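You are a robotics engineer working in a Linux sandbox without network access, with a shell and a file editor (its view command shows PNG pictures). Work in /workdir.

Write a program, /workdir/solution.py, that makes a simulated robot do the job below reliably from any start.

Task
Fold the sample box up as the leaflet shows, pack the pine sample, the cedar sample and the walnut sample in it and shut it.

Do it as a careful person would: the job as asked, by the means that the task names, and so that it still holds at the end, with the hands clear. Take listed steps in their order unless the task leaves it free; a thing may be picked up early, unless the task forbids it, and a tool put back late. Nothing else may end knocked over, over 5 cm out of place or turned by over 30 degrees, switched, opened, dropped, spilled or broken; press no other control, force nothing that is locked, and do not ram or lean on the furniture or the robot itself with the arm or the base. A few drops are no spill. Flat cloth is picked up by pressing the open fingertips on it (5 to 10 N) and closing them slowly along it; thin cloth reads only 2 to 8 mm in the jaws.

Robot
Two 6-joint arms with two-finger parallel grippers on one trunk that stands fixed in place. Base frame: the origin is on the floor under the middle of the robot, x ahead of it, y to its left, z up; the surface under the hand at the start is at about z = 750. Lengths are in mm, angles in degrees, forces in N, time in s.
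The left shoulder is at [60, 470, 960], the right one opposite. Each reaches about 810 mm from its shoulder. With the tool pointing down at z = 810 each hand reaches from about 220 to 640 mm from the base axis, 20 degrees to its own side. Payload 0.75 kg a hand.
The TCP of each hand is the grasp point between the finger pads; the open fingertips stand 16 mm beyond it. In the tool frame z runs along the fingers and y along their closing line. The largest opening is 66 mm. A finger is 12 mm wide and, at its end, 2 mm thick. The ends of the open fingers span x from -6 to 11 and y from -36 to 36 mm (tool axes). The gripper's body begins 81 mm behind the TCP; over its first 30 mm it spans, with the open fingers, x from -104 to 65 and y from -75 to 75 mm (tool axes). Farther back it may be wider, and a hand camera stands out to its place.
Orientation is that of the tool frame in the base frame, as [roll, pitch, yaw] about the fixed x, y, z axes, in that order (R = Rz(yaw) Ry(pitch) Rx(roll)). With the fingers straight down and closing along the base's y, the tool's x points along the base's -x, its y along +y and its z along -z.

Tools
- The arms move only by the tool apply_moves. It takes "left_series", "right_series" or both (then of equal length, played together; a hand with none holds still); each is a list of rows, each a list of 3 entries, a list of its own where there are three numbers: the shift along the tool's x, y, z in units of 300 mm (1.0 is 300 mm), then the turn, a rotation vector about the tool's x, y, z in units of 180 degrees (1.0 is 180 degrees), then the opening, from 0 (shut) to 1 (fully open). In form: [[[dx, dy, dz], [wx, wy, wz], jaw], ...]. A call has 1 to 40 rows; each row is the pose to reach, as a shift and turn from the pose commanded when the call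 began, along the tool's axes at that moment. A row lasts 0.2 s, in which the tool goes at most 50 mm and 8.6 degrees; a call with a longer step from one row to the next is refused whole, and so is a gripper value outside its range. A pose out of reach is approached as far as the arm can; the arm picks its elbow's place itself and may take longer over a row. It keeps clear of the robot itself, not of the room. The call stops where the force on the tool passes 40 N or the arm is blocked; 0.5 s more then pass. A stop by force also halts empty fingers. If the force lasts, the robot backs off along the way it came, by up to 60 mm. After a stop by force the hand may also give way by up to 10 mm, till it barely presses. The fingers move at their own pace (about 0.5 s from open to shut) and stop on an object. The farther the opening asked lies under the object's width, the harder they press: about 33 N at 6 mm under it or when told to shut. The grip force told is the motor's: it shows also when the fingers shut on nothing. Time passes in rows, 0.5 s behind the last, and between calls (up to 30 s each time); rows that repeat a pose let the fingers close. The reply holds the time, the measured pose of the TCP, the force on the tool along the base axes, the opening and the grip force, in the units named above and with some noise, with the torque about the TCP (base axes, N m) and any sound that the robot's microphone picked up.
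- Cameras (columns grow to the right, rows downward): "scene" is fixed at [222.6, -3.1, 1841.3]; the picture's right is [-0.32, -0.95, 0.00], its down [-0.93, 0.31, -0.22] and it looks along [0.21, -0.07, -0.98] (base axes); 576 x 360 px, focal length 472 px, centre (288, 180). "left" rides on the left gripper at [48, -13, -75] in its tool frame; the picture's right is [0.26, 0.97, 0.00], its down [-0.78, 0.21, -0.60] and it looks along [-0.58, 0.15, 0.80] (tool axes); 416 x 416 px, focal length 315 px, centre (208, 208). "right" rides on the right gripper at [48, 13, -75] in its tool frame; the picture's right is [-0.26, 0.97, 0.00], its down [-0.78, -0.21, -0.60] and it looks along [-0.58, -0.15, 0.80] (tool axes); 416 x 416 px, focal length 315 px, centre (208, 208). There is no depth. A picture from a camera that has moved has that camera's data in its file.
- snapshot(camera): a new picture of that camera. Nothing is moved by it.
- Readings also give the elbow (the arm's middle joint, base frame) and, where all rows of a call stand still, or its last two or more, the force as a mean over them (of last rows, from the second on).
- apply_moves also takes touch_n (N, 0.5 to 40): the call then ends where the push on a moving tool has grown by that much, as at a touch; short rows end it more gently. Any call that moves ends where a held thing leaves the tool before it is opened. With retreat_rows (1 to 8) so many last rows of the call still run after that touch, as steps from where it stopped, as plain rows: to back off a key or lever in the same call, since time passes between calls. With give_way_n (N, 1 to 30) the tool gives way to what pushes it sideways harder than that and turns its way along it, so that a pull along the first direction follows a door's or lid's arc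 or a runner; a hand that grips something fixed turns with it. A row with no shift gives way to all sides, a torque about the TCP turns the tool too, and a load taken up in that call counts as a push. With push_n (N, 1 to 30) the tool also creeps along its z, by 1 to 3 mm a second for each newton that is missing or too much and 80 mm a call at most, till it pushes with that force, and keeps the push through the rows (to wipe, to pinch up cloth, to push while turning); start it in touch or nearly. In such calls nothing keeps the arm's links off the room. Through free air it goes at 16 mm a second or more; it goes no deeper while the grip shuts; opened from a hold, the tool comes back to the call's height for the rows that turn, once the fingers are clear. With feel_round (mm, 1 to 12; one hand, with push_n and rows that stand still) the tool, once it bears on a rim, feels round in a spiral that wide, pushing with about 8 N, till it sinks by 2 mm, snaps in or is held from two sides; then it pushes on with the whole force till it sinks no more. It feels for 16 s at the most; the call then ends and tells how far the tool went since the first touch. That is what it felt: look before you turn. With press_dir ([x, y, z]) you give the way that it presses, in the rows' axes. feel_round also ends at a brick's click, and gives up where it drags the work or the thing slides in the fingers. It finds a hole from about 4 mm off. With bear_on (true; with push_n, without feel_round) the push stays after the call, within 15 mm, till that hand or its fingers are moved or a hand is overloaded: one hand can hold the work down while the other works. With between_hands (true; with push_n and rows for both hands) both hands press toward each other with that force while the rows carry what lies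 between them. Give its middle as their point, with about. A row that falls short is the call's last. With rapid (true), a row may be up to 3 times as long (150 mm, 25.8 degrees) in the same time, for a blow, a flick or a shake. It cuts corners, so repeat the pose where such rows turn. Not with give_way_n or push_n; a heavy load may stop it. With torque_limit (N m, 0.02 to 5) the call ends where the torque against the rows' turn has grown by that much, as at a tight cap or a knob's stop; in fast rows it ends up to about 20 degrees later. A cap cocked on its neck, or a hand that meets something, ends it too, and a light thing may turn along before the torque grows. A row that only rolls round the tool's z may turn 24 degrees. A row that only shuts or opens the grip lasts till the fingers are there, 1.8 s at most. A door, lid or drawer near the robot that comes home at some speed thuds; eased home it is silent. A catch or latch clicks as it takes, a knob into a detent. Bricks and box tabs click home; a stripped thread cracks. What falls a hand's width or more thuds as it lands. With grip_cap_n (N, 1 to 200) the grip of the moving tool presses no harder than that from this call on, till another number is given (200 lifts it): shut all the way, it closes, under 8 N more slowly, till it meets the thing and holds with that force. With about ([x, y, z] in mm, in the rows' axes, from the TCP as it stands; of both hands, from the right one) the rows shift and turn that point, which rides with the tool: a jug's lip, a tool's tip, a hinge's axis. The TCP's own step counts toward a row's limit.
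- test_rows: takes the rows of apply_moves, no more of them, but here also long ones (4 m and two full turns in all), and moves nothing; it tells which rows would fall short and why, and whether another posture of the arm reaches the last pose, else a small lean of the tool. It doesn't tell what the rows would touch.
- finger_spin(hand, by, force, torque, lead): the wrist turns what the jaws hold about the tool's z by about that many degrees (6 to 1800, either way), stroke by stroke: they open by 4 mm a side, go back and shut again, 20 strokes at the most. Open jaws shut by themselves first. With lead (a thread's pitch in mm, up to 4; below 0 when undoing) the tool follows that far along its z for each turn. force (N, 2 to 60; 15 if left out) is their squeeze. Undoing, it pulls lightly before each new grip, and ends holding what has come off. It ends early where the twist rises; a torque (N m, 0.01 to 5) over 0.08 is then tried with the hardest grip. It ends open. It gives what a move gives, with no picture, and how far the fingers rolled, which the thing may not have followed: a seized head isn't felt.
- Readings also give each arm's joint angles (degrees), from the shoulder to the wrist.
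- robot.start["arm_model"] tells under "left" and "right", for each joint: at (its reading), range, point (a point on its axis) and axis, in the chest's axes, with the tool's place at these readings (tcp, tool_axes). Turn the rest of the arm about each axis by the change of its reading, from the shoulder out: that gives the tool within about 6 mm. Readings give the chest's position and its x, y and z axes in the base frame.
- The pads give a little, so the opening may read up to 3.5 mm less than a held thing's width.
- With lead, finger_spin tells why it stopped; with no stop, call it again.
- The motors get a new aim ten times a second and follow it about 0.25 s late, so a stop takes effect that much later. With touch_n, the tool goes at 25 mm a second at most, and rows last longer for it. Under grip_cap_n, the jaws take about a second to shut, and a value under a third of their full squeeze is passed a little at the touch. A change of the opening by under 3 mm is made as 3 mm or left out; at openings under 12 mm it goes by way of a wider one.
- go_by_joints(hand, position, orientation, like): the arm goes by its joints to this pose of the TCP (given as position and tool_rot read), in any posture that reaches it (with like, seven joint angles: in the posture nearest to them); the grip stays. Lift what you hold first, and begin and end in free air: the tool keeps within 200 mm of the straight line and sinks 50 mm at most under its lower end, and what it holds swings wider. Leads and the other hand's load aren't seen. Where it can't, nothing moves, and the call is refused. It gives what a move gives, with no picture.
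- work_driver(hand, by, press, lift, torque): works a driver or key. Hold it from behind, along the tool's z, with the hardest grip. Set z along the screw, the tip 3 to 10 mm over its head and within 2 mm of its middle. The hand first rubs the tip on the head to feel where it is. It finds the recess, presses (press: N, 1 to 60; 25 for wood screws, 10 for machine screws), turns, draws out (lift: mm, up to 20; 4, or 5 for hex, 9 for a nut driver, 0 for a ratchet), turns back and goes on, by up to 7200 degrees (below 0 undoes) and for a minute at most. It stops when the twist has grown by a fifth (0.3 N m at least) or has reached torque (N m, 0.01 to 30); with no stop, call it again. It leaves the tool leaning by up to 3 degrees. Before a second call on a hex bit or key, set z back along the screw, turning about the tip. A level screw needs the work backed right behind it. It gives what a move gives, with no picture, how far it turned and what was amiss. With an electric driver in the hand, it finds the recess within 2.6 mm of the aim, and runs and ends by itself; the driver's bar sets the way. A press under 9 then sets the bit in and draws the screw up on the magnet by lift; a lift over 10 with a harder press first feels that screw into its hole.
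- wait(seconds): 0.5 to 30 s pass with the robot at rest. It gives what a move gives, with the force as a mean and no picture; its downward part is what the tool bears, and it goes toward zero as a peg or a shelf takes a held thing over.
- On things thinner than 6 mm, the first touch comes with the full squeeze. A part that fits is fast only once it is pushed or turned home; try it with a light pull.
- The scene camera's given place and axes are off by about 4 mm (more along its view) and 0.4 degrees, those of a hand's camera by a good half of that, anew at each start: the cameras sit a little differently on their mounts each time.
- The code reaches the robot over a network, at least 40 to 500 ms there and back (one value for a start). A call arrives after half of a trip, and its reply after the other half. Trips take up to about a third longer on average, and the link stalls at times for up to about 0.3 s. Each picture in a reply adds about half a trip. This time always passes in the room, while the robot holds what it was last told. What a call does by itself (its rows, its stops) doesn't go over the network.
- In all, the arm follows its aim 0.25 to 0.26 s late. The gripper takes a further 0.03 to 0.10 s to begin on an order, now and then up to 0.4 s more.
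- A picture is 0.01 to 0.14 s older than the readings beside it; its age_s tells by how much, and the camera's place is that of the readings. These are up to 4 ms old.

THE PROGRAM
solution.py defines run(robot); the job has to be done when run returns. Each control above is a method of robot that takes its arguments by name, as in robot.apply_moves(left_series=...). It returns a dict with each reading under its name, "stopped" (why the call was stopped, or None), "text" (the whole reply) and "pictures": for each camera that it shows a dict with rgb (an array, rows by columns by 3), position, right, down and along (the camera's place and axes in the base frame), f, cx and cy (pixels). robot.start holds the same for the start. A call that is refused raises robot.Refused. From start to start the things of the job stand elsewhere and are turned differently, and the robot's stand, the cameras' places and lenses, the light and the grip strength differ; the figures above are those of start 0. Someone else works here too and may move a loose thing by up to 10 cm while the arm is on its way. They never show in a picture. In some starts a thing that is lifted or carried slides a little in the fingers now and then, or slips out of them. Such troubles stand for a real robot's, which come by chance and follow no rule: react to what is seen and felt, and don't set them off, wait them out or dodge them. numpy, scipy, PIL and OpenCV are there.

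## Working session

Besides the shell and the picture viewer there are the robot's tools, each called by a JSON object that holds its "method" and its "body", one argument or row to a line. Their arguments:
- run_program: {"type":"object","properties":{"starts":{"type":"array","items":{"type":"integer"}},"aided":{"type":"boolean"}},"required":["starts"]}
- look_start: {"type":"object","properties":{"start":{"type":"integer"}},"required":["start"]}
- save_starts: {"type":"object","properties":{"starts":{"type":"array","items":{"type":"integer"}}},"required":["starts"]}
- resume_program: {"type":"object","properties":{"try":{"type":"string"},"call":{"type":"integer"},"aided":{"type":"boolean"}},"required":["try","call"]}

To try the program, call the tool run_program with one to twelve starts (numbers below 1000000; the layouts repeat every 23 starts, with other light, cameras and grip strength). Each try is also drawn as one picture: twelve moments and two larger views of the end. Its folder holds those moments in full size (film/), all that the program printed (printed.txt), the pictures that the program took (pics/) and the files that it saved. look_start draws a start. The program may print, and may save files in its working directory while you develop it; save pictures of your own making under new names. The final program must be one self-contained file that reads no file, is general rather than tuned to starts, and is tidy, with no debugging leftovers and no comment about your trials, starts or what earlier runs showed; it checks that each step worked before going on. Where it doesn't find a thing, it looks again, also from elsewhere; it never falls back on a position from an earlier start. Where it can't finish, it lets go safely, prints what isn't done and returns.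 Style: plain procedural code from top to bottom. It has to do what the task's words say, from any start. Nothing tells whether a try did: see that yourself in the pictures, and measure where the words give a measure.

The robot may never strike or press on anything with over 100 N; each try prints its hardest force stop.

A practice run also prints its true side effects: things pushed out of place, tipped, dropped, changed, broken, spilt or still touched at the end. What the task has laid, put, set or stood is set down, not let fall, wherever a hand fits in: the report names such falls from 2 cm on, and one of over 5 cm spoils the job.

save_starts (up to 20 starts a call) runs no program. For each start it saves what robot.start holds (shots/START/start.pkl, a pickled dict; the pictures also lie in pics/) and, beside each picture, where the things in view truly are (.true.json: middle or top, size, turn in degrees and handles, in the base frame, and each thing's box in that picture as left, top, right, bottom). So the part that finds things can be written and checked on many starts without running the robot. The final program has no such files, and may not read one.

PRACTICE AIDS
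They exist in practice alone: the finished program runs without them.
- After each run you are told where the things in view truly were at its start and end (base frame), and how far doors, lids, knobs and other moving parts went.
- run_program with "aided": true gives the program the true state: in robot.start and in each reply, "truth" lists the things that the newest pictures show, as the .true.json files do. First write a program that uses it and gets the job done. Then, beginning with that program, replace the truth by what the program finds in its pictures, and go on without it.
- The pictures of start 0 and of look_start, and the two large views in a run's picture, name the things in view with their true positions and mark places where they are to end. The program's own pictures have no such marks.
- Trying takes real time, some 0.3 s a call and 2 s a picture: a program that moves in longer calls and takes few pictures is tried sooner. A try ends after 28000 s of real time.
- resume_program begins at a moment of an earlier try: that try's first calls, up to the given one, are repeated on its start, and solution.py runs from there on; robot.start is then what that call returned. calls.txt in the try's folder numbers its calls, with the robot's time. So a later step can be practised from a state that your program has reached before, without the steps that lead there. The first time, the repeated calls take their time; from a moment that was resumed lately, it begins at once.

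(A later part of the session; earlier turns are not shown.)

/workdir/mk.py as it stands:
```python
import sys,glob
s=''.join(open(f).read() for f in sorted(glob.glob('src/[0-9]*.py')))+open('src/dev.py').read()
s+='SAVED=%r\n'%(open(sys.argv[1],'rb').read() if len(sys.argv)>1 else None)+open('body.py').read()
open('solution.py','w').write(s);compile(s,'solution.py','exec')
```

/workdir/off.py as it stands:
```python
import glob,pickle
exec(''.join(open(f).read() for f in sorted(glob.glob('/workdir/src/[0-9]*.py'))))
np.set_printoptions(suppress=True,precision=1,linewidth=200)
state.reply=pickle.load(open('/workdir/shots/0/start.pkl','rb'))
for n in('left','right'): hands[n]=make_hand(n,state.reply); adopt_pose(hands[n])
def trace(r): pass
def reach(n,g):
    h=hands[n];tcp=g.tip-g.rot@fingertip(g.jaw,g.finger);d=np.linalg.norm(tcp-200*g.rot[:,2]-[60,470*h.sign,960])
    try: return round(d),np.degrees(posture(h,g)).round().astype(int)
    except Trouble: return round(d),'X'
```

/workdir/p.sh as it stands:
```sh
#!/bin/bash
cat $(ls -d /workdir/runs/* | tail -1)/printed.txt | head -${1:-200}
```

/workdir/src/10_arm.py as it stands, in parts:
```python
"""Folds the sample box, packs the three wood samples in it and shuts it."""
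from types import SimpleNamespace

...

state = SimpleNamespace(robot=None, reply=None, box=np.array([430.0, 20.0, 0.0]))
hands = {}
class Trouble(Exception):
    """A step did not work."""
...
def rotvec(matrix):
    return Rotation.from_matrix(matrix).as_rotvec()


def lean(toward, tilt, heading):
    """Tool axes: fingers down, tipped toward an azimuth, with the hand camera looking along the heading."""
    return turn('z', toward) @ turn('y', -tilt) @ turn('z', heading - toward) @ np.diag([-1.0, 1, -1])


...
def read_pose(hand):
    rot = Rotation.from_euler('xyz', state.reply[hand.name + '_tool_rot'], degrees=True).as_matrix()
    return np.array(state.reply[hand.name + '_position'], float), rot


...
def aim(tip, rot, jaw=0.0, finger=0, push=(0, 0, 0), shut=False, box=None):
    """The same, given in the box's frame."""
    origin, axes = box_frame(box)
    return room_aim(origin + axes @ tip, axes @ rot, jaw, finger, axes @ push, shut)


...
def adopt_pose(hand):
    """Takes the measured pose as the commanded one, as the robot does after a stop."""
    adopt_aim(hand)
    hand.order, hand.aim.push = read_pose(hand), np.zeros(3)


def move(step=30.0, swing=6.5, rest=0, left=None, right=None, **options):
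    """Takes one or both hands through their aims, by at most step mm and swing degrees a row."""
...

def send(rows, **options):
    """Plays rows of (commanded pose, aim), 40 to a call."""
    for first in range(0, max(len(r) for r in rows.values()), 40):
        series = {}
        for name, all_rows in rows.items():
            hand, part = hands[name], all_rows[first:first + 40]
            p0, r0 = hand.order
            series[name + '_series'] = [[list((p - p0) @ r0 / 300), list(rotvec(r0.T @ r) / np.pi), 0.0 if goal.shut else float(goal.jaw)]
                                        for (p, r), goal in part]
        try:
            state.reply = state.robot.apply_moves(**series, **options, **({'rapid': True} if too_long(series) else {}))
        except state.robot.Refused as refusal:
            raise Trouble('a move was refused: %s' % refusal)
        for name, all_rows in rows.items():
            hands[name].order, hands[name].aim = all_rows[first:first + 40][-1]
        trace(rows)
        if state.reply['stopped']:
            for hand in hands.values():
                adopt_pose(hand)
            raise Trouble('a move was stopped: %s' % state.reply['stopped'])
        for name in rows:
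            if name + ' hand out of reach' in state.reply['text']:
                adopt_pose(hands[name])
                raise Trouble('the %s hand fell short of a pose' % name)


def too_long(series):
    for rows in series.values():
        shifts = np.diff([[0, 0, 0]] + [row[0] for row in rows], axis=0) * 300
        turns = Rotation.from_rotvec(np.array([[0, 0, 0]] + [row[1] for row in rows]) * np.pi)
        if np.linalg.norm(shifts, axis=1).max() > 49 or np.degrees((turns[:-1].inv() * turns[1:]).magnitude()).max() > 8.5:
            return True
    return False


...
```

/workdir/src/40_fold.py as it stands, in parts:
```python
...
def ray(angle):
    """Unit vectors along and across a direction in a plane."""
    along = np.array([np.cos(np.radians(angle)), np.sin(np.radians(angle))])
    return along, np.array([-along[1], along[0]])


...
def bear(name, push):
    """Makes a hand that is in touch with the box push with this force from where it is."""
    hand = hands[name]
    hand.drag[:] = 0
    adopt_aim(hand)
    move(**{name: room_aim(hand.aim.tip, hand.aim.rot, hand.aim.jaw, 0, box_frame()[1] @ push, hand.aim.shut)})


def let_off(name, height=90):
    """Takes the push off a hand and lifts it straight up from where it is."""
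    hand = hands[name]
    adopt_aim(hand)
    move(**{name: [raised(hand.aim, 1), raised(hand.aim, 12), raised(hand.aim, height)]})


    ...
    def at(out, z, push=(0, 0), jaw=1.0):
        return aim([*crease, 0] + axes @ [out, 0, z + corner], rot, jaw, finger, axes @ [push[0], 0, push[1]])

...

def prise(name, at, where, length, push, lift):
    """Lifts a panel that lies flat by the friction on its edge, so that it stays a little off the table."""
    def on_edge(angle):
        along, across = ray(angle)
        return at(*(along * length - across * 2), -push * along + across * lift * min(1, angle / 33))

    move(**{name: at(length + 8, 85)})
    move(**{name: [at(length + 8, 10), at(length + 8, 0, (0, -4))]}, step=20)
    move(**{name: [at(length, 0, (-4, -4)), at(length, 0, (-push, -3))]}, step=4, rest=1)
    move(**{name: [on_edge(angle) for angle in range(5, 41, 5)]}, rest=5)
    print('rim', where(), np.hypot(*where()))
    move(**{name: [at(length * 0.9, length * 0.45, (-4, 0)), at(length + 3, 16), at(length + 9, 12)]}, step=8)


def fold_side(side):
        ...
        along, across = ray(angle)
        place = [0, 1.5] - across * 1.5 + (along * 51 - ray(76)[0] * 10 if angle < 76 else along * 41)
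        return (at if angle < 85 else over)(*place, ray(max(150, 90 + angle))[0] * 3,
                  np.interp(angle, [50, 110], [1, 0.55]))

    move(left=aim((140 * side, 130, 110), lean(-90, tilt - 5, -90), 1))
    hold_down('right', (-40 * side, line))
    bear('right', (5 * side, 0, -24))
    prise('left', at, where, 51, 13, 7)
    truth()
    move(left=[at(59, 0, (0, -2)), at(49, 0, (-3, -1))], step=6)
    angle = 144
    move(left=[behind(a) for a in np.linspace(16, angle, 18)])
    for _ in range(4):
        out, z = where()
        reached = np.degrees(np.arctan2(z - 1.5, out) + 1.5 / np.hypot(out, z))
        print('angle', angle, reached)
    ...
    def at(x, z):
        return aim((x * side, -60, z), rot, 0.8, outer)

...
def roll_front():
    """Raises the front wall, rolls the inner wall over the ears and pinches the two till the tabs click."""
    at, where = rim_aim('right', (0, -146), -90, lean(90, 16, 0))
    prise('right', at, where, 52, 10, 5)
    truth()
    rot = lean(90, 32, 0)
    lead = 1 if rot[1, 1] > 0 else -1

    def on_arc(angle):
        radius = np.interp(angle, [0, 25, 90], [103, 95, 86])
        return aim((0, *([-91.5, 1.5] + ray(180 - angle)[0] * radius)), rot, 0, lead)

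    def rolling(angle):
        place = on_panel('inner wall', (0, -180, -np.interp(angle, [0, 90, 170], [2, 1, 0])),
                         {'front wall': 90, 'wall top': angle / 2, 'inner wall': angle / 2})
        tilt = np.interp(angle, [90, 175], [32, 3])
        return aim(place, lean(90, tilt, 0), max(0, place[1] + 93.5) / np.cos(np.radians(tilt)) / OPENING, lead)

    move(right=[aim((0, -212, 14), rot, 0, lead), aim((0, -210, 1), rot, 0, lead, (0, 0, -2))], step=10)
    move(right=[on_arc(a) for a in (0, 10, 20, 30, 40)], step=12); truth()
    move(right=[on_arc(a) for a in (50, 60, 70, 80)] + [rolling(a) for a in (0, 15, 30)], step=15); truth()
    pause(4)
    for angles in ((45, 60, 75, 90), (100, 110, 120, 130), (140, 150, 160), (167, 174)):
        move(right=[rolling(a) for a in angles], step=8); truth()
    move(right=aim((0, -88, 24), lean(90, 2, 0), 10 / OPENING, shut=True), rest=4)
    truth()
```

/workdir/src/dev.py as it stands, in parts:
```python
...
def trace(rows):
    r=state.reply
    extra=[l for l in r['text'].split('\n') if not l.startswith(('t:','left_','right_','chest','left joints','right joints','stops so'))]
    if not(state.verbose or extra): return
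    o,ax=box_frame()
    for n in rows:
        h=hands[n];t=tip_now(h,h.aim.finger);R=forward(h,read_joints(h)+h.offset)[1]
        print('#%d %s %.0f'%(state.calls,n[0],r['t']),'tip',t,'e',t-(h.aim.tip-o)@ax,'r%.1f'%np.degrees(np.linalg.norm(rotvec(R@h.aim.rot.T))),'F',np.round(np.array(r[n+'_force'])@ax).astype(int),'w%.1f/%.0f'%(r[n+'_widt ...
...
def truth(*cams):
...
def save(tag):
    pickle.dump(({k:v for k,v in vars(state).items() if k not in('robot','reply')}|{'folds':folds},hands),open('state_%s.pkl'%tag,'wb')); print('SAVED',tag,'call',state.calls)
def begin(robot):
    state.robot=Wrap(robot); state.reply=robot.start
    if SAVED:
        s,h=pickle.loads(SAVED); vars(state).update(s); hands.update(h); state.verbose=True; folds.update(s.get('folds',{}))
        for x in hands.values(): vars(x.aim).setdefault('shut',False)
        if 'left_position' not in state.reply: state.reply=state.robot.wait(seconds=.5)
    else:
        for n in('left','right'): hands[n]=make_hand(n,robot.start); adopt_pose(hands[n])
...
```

{"method": "resume_program", "body": {
  "try": "032_start0",
  "call": 152,
  "aided": true
}}

```text
start 0: the program ran to its end; ended at 288 s after 34 calls; force stops 0; side effects: sample box is still touched; picture: runs/034_start0/film.png
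truly, at the start (base frame, mm): sample box middle [456.0, 33.0, 751.0], turned -10.0 degrees; pine sample middle [325.0, -287.0, 763.0], turned -91.0 degrees; sample box inside top [456.0, 35.0, 753.0], turned -10.0 degrees; cedar sample middle [509.0, -255.0, 763.0], turned -90.0 degrees; walnut sample middle [571.0, -342.0, 763.0], turned -80.0 degrees; sample box left side middle [346.0, 53.0, 751.0], turned to 0.0 degrees (shut 90.0, open 0.0); sample box left back ear middle [367.0, 168.0, 751.0], turned to 0.0 degrees (shut 90.0, open 0.0); sample box left front ear middle [325.0, -62.0, 751.0], turned to -0.0 degrees (shut 90.0, open 0.0); sample box inner wall middle [425.0, -139.0, 751.0], turned to 0.0 degrees (shut 90.0, open 0.0); sample box wall top middle [430.0, -111.0, 751.0], turned to -0.0 degrees (shut 90.0, open 0.0); sample box back wall middle [477.0, 149.0, 751.0], turned to -0.0 degrees (shut 90.0, open 0.0); sample box front wall middle [435.0, -82.0, 751.0], turned to -0.0 degrees (shut 90.0, open 0.0); sample box right front ear middle [545.0, -103.0, 751.0], turned to -0.0 degrees (shut 90.0, open 0.0); sample box right side middle [566.0, 13.0, 751.0], turned to 0.0 degrees (shut 90.0, open 0.0); sample box left lid wing middle [398.0, 280.0, 751.0], turned to 0.0 degrees (shut 90.0, open 0.0); sample box right back ear middle [587.0, 128.0, 751.0], turned to 0.0 degrees (shut 90.0, open 0.0)
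truly, at the end (base frame, mm): sample box middle [418.0, 86.0, 751.0], turned -1.0 degrees; pine sample middle [325.0, -287.0, 763.0], turned -91.0 degrees; sample box inside top [418.0, 88.0, 753.0], turned -1.0 degrees; cedar sample middle [509.0, -255.0, 763.0], turned -90.0 degrees; walnut sample middle [571.0, -342.0, 763.0], turned -80.0 degrees; sample box back wall middle [420.0, 203.0, 752.0], turned to 0.2 degrees (shut 90.0, open 0.0); sample box front wall middle [417.0, -31.0, 752.0], turned to 0.3 degrees (shut 90.0, open 0.0); sample box left back ear middle [360.0, 175.0, 779.0], turned to 90.7 degrees (shut 90.0, open 0.0); sample box right front ear middle [477.0, -5.0, 780.0], turned to 85.3 degrees (shut 90.0, open 0.0); sample box left front ear middle [358.0, -2.0, 779.0], turned to 88.3 degrees (shut 90.0, open 0.0); sample box right back ear middle [481.0, 175.0, 780.0], turned to 87.4 degrees (shut 90.0, open 0.0); sample box wall top middle [416.0, -60.0, 752.0], turned to -0.4 degrees (shut 90.0, open 0.0); sample box inner wall middle [416.0, -88.0, 752.0], turned to -0.2 degrees (shut 90.0, open 0.0); sample box left side middle [330.0, 88.0, 777.0], turned to 85.6 degrees (shut 90.0, open 0.0); sample box right side middle [508.0, 85.0, 777.0], turned to 83.7 degrees (shut 90.0, open 0.0); sample box lid middle [422.0, 315.0, 752.0], turned to -0.2 degrees (shut 90.0, open 0.0)
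truly, parts that move: sample box left side turns from 90 (shut) to 0 (open) degrees: 0 at the start, 0 to 91.9 on the way, 85.6 at the end; sample box left back ear turns from 90 (shut) to 0 (open) degrees: 0 at the start, 0 to 90.8 on the way, 90.7 at the end; sample box left front ear turns from 90 (shut) to 0 (open) degrees: -0 at the start, -0 to 88.4 on the way, 88.3 at the end; sample box inner wall turns from 90 (shut) to 0 (open) degrees: 0 at the start, -0.2 to 13.9 on the way, -0.2 at the end; sample box wall top turns from 90 (shut) to 0 (open) degrees: -0 at the start, -0.4 to 14.3 on the way, -0.4 at the end; sample box back wall turns from 90 (shut) to 0 (open) degrees: -0 at the start, -0 to 0.2 on the way, 0.2 at the end; sample box front wall turns from 90 (shut) to 0 (open) degrees: -0 at the start, -0 to 3.7 on the way, 0.3 at the end; sample box right front ear turns from 90 (shut) to 0 (open) degrees: -0 at the start, -0 to 90.9 on the way, 85.3 at the end
  T 417 82 751 -1.0 0 lbe=91 lfe=88 ls=73 rbe=88 rfe=85 rs=92
  T 417 82 751 -1.0 0 rs=84
  T 417 82 751 -1.0 0 ls=92
  T 417 82 751 -1.0 0 ls=86
SAVED upright call 164
#165 r 260 tip [   1.  -207.4   83.5] e [ 1.  -1.4 -1.5] r0.5 F [10  8 -3] w65.9/0
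#166 r 261 tip [  -1.4 -208.7   -0. ] e [-1.4 -2.7 -0. ] r0.5 F [-7 -4 10] w65.9/0
#167 r 263 tip [  -1.1 -197.     0.1] e [-1.1  1.   0.1] r1.3 F [ -8 -17   6] w65.9/0
#168 r 266 tip [   0.3 -186.7   31.4] e [ 0.3  0.4 -0.5] r1.8 F [  0 -13  -3] w65.9/1
rim [40.7 31.4] 51.41277487468858
#169 r 268 tip [  -0.5 -207.3   10.7] e [-0.5 -0.3 -1.3] r0.2 F [ 9  8 -4] w65.9/0
  T 418 86 751 -1.0 0 
#171 r 270 tip [  -0.2 -212.2   -0.1] e [-0.2 -2.2 -1.1] r0.4 F [-10  -7   9] w0.0/26
#172 r 273 tip [   0.7 -163.4   59.7] e [ 0.7 -0.7 -1.5] r0.4 F [-1 -1 -6] w0.0/26
  T 418 86 751 -1.0 0 
#174 r 276 tip [  1.1 -79.   87.7] e [ 1.1 -1.8  0.5] r0.4 F [-8 -8  1] w19.0/0
  T 418 86 751 -1.0 0 
#177 r 282 tip [  0.8 -56.2  61.4] e [ 0.8 -0.   1.5] r0.1 F [-8 -7  4] w44.0/0
  T 418 86 751 -1.0 0 
#179 r 284 tip [  0.5 -60.   39.7] e [0.5 0.6 2.2] r0.3 F [-11 -11   2] w35.0/0
  T 418 86 751 -1.0 0 
#181 r 285 tip [  1.4 -72.   28.1] e [1.4 0.7 2.4] r0.4 F [-12 -14   2] w21.1/0
  T 418 86 751 -1.0 0 
#183 r 286 tip [  1.6 -80.5  24.9] e [ 1.6 -0.6  2.1] r0.6 F [-11 -13   1] w13.3/0
  T 418 86 751 -1.0 0 
#185 r 288 tip [  2.3 -88.3  26.4] e [ 2.3 -0.3  2.4] r0.7 F [-12 -16   2] w0.0/24
  T 418 86 751 -1.0 0 
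SAVED rolled call 186
```

```bash
cd /workdir; ./p.sh | cut -c1-170 | head -12
```

```text
  T 417 82 751 -1.0 0 lbe=91 lfe=88 ls=73 rbe=88 rfe=85 rs=92
  T 417 82 751 -1.0 0 rs=84
  T 417 82 751 -1.0 0 ls=92
  T 417 82 751 -1.0 0 ls=86
SAVED upright call 164
#165 r 260 tip [   1.  -207.4   83.5] e [ 1.  -1.4 -1.5] r0.5 F [10  8 -3] w65.9/0
#166 r 261 tip [  -1.4 -208.7   -0. ] e [-1.4 -2.7 -0. ] r0.5 F [-7 -4 10] w65.9/0
#167 r 263 tip [  -1.1 -197.     0.1] e [-1.1  1.   0.1] r1.3 F [ -8 -17   6] w65.9/0
#168 r 266 tip [   0.3 -186.7   31.4] e [ 0.3  0.4 -0.5] r1.8 F [  0 -13  -3] w65.9/1
rim [40.7 31.4] 51.41277487468858
#169 r 268 tip [  -0.5 -207.3   10.7] e [-0.5 -0.3 -1.3] r0.2 F [ 9  8 -4] w65.9/0
  T 418 86 751 -1.0 0 
```

```bash
cd /workdir
python3 - <<'E'
s=open('src/40_fold.py').read()
s=s.replace("length, push, lift):","length, push, lift, top):").replace("range(5, 41, 5)]}, rest=5)","np.linspace(5, top, 9)]}, rest=15)").replace("51, 13, 7)","51, 13, 7, 38)").replace("52, 10, 5)","52, 10, 5, 60)")
s=s.replace("[at(length * 0.9, length * 0.45, (-4, 0)), at(length + 3, 16), at(length + 9, 12)]","[at(*(ray(top * 0.7)[0] * length), (-4, 0)), at(length + 3, 20), at(length + 9, 12)]")
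open('src/40_fold.py','w').write(s)
E
cat > body.py <<'E'
def run(robot):
    begin(robot); state.verbose=False
    roll_front(); save('rolled')
E
python3 mk.py runs/034_start0/state_upright.pkl
```

```text
(no output)
```

{"method": "resume_program", "body": {
  "try": "034_start0",
  "call": 164,
  "aided": true
}}

```text
start 0: the program crashed; ended at 289 s after 17 calls; force stops 0; side effects: sample box is still touched; sample box front is still touched; sample box inner is still touched; picture: runs/035_start0/film.png
truly, at the start (base frame, mm): sample box middle [456.0, 33.0, 751.0], turned -10.0 degrees; pine sample middle [325.0, -287.0, 763.0], turned -91.0 degrees; sample box inside top [456.0, 35.0, 753.0], turned -10.0 degrees; cedar sample middle [509.0, -255.0, 763.0], turned -90.0 degrees; walnut sample middle [571.0, -342.0, 763.0], turned -80.0 degrees; sample box left side middle [346.0, 53.0, 751.0], turned to 0.0 degrees (shut 90.0, open 0.0); sample box left back ear middle [367.0, 168.0, 751.0], turned to 0.0 degrees (shut 90.0, open 0.0); sample box left front ear middle [325.0, -62.0, 751.0], turned to -0.0 degrees (shut 90.0, open 0.0); sample box inner wall middle [425.0, -139.0, 751.0], turned to 0.0 degrees (shut 90.0, open 0.0); sample box wall top middle [430.0, -111.0, 751.0], turned to -0.0 degrees (shut 90.0, open 0.0); sample box back wall middle [477.0, 149.0, 751.0], turned to -0.0 degrees (shut 90.0, open 0.0); sample box front wall middle [435.0, -82.0, 751.0], turned to -0.0 degrees (shut 90.0, open 0.0); sample box right front ear middle [545.0, -103.0, 751.0], turned to -0.0 degrees (shut 90.0, open 0.0); sample box right side middle [566.0, 13.0, 751.0], turned to 0.0 degrees (shut 90.0, open 0.0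); sample box left lid wing middle [398.0, 280.0, 751.0], turned to 0.0 degrees (shut 90.0, open 0.0); sample box right back ear middle [587.0, 128.0, 751.0], turned to 0.0 degrees (shut 90.0, open 0.0)
truly, at the end (base frame, mm): sample box middle [418.0, 86.0, 751.0], turned -1.0 degrees; pine sample middle [325.0, -287.0, 763.0], turned -91.0 degrees; sample box inside top [418.0, 88.0, 753.0], turned -1.0 degrees; cedar sample middle [509.0, -255.0, 763.0], turned -90.0 degrees; walnut sample middle [571.0, -342.0, 763.0], turned -80.0 degrees; sample box wall top middle [417.0, -2.0, 804.0], turned to 57.3 degrees (shut 90.0, open 0.0); sample box inner wall middle [417.0, 18.0, 787.0], turned to 80.5 degrees (shut 90.0, open 0.0); sample box front wall middle [417.0, -5.0, 777.0], turned to 90.2 degrees (shut 90.0, open 0.0); sample box back wall middle [420.0, 204.0, 752.0], turned to 0.1 degrees (shut 90.0, open 0.0); sample box left back ear middle [360.0, 175.0, 779.0], turned to 90.7 degrees (shut 90.0, open 0.0); sample box right front ear middle [476.0, -1.0, 779.0], turned to 92.7 degrees (shut 90.0, open 0.0); sample box right back ear middle [479.0, 175.0, 779.0], turned to 87.4 degrees (shut 90.0, open 0.0); sample box left side middle [330.0, 88.0, 777.0], turned to 86.3 degrees (shut 90.0, open 0.0); sample box right side middle [507.0, 85.0, 777.0], turned to 86.2 degrees (shut 90.0, open 0.0); sample box lid middle [422.0, 316.0, 752.0], turned to -0.1 degrees (shut 90.0, open 0.0); sample box left lid wing middle [320.0, 320.0, 752.0], turned to 0.2 degrees (shut 90.0, open 0.0)
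truly, parts that move: sample box left side turns from 90 (shut) to 0 (open) degrees: 0 at the start, 0 to 91.9 on the way, 86.3 at the end; sample box left back ear turns from 90 (shut) to 0 (open) degrees: 0 at the start, 0 to 90.8 on the way, 90.7 at the end; sample box left front ear turns from 90 (shut) to 0 (open) degrees: -0 at the start, -0 to 99.7 on the way, 92.6 at the end; sample box inner wall turns from 90 (shut) to 0 (open) degrees: 0 at the start, 0 to 80.5 on the way, 80.5 at the end; sample box wall top turns from 90 (shut) to 0 (open) degrees: -0 at the start, -0 to 58.4 on the way, 57.3 at the end; sample box back wall turns from 90 (shut) to 0 (open) degrees: -0 at the start, -0 to 0.3 on the way, 0.1 at the end; sample box front wall turns from 90 (shut) to 0 (open) degrees: -0 at the start, -0.1 to 91 on the way, 90.2 at the end; sample box right front ear turns from 90 (shut) to 0 (open) degrees: -0 at the start, -0 to 97.2 on the way, 92.7 at the end
rim [23.8 46.3] 52.02496466565093
  T 418 86 751 -1.0 0 iw=13 wt=13
  T 418 86 752 -1.0 0 fw=14 iw=23 wt=25
  T 418 86 751 -1.0 0 fw=72 iw=25 wt=28
  T 418 86 751 -1.0 0 fw=90 iw=30 lfe=92 rfe=93 wt=39
  T 418 86 751 -1.0 0 iw=40 lfe=100 rfe=97 wt=58
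#181 r 289 tip [  5.8 -68.7  43.8] e [ 5.8  4.  18.1] r1.8 F [-7 -9  1] w20.0/5 stopped in row 3 (right hand): the held thing left the tool; the commanded pose is now the measured one
Traceback (most recent call last):
  File "solution.py", line 752, in run
    roll_front(); save('rolled')
    ~~~~~~~~~~^^
  File "solution.py", line 693, in roll_front
    move(right=[rolling(a) for a in angles], step=8); truth()
    ~~~~^^^^^^^^^^^^^^^^^^^^^^^^^^^^^^^^^^^^^^^^^^^^
  File "solution.py", line 199, in move
    send(rows, **options)
    ~~~~^^^^^^^^^^^^^^^^^
  File "solution.py", line 221, in send
    raise Trouble('a move was stopped: %s' % state.reply['stopped'])
<run_path>.Trouble: a move was stopped: stopped in row 3 (right hand): the held thing left the tool; the commanded pose is now the measured one
```

```bash
cd /workdir; python3 - <<'E'
s=open('src/10_arm.py').read()
a=s.index("def send(");b=s.index("def too_long")
s=s[:a]+'''def send(rows, **options):
    """Plays rows of (commanded pose, aim), 40 to a call. Card that slides out between the fingers doesn't end them."""
    while any(rows.values()):
        series = {}
        for name, part in rows.items():
            p0, r0 = hands[name].order
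            series[name + '_series'] = [[list((p - p0) @ r0 / 300), list(rotvec(r0.T @ r) / np.pi),
                                         0.0 if goal.shut else float(goal.jaw)] for (p, r), goal in part[:40]]
        try:
            state.reply = state.robot.apply_moves(**series, **options, **({'rapid': True} if too_long(series) else {}))
        except state.robot.Refused as refusal:
            raise Trouble('a move was refused: %s' % refusal)
        for name, part in rows.items():
            hands[name].order, hands[name].aim = part[:40][-1]
        trace(rows)
        stop, played = state.reply['stopped'], 40
        if stop and 'left the tool' in stop and not state.carrying:
            count = max(len(part) for part in rows.values())
            played = min(int(re.search(r'row (\\d+)', state.reply['text']).group(1)), count - 1)
            for name, hand in hands.items():
                rows.setdefault(name, [(hand.order, hand.aim)] * count)
                hand.order = read_pose(hand)
        elif stop:
            for hand in hands.values():
                adopt_pose(hand)
            raise Trouble('a move was stopped: %s' % stop)
        for name in rows:
            if name + ' hand out of reach' in state.reply['text']:
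                adopt_pose(hands[name])
                raise Trouble('the %s hand fell short of a pose' % name)
        rows = {name: part[played:] for name, part in rows.items()}


'''+s[b:]
s=s.replace("from types import","import re\nfrom types import").replace("box=np.array([430.0, 20.0, 0.0]))","box=np.array([430.0, 20.0, 0.0]), carrying=False)")
open('src/10_arm.py','w').write(s)
s=open('src/40_fold.py').read()
s=s.replace("""shut=True), rest=4)
    truth()
""","""shut=True), rest=4)
    truth()
    for f in (8, 16, 24):
        bear('right', (0, 0, -f)); truth()
    let_off('left')
    move(right=aim((0, -88, 24), lean(90, 2, 0), 0.6)); truth()
""")
open('src/40_fold.py','w').write(s)
E
python3 mk.py runs/034_start0/state_upright.pkl
```

```text
(no output)
```

{"method": "resume_program", "body": {
  "try": "034_start0",
  "call": 164,
  "aided": true
}}

```text
start 0: the program ran to its end; ended at 301 s after 33 calls; force stops 0; side effects: sample box front is still touched; sample box inner is still touched; picture: runs/036_start0/film.png
truly, at the start (base frame, mm): sample box middle [456.0, 33.0, 751.0], turned -10.0 degrees; pine sample middle [325.0, -287.0, 763.0], turned -91.0 degrees; sample box inside top [456.0, 35.0, 753.0], turned -10.0 degrees; cedar sample middle [509.0, -255.0, 763.0], turned -90.0 degrees; walnut sample middle [571.0, -342.0, 763.0], turned -80.0 degrees; sample box left side middle [346.0, 53.0, 751.0], turned to 0.0 degrees (shut 90.0, open 0.0); sample box left back ear middle [367.0, 168.0, 751.0], turned to 0.0 degrees (shut 90.0, open 0.0); sample box left front ear middle [325.0, -62.0, 751.0], turned to -0.0 degrees (shut 90.0, open 0.0); sample box inner wall middle [425.0, -139.0, 751.0],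 turned to 0.0 degrees (shut 90.0, open 0.0); sample box wall top middle [430.0, -111.0, 751.0], turned to -0.0 degrees (shut 90.0, open 0.0); sample box back wall middle [477.0, 149.0, 751.0], turned to -0.0 degrees (shut 90.0, open 0.0); sample box front wall middle [435.0, -82.0, 751.0], turned to -0.0 degrees (shut 90.0, open 0.0); sample box right front ear middle [545.0, -103.0, 751.0], turned to -0.0 degrees (shut 90.0, open 0.0); sample box right side middle [566.0, 13.0, 751.0], turned to 0.0 degrees (shut 90.0, open 0.0); sample box left lid wing middle [398.0, 280.0, 751.0], turned to 0.0 degrees (shut 90.0, open 0.0); sample box right back ear middle [587.0, 128.0, 751.0], turned to 0.0 degrees (shut 90.0, open 0.0)
truly, at the end (base frame, mm): sample box middle [418.0, 75.0, 752.0], turned -1.0 degrees; pine sample middle [325.0, -287.0, 763.0], turned -91.0 degrees; sample box inside top [418.0, 77.0, 754.0], turned -1.0 degrees; cedar sample middle [509.0, -255.0, 763.0], turned -90.0 degrees; walnut sample middle [571.0, -342.0, 763.0], turned -80.0 degrees; sample box inner wall middle [417.0, 3.0, 796.0], turned to 91.3 degrees (shut 90.0, open 0.0); sample box wall top middle [417.0, -19.0, 807.0], turned to 38.5 degrees (shut 90.0, open 0.0); sample box front wall middle [417.0, -19.0, 779.0], turned to 84.2 degrees (shut 90.0, open 0.0); sample box right front ear middle [475.0, -14.0, 780.0], turned to 89.0 degrees (shut 90.0, open 0.0); sample box right back ear middle [478.0, 164.0, 778.0], turned to 87.1 degrees (shut 90.0, open 0.0); sample box left back ear middle [360.0, 164.0, 778.0], turned to 90.4 degrees (shut 90.0, open 0.0); sample box right side middle [506.0, 74.0, 778.0], turned to 87.3 degrees (shut 90.0, open 0.0); sample box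 left side middle [330.0, 77.0, 778.0], turned to 87.3 degrees (shut 90.0, open 0.0); sample box back wall middle [419.0, 192.0, 752.0], turned to 0.6 degrees (shut 90.0, open 0.0); sample box lid middle [421.0, 304.0, 751.0], turned to 0.0 degrees (shut 90.0, open 0.0); sample box right lid wing middle [523.0, 307.0, 752.0], turned to 0.1 degrees (shut 90.0, open 0.0)
truly, parts that move: sample box left side turns from 90 (shut) to 0 (open) degrees: 0 at the start, 0 to 87.7 on the way, 87.3 at the end; sample box left back ear turns from 90 (shut) to 0 (open) degrees: 0 at the start, 0 to 90.8 on the way, 90.4 at the end; sample box left front ear turns from 90 (shut) to 0 (open) degrees: -0 at the start, -0 to 99.7 on the way, 89 at the end; sample box inner wall turns from 90 (shut) to 0 (open) degrees: 0 at the start, 0 to 122.6 on the way, 91.3 at the end; sample box wall top turns from 90 (shut) to 0 (open) degrees: -0 at the start, -0 to 59.6 on the way, 38.5 at the end; sample box back wall turns from 90 (shut) to 0 (open) degrees: -0 at the start, -1.8 to 0.6 on the way, 0.6 at the end; sample box front wall turns from 90 (shut) to 0 (open) degrees: -0 at the start, -0.1 to 91 on the way, 84.2 at the end; sample box right front ear turns from 90 (shut) to 0 (open) degrees: -0 at the start, -0 to 97.5 on the way, 89 at the end
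rim [24.  46.3] 52.18577917026909
  T 418 86 751 -1.0 0 iw=11 wt=14
  T 418 86 752 -1.0 0 fw=14 iw=20 wt=27
  T 418 86 751 -1.0 0 fw=74 iw=22 rfe=87
  T 418 86 751 -1.0 0 fw=91 iw=27 lfe=92 rfe=94 wt=40
  T 418 86 751 -1.0 0 iw=37 lfe=100 rfe=98 wt=60
#181 r 289 tip [  5.7 -68.8  43.6] e [ 5.7  4.  17.9] r1.9 F [-7 -9  0] w20.0/6 stopped in row 3 (right hand): the held thing left the tool; the commanded pose is now the measured one
  T 418 86 751 -1.0 0 iw=83 lfe=93 rfe=93 rs=86 wt=54
#184 r 291 tip [  6.5 -78.2  41.5] e [ 6.5  1.7 18.7] r1.8 F [-4 -4  0] w10.6/22 stopped in row 2 (right hand): the held thing left the tool; the commanded pose is now the measured one
  T 419 86 751 -1.0 0 fw=89 iw=106 lfe=90 rfe=90 wt=48
  T 419 86 751 -1.0 0 iw=123 ls=88 rs=88 wt=52
  T 419 86 751 -1.0 0 
  T 419 86 751 -1.0 0 wt=54
  T 419 86 751 -1.0 0 
  T 418 75 752 -1.0 1 fw=84 iw=91 wt=39
SAVED rolled call 197
```

```bash
cd /workdir; ls; wc -l src/*.py body.py sim.py mk.py off.py
```

```text
body.py
kin.py
lib0.py
mk.py
mont.py
off.py
p.sh
pics
rect.py
runs
shots
showlog.py
sim.py
solution.py
src
start0
tmp
vis.py
  282 src/10_arm.py
   32 src/15_box.py
  162 src/20_see.py
   54 src/30_cal.py
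  177 src/40_fold.py
   53 src/dev.py
    3 body.py
   53 sim.py
    4 mk.py
   10 off.py
  830 total
```

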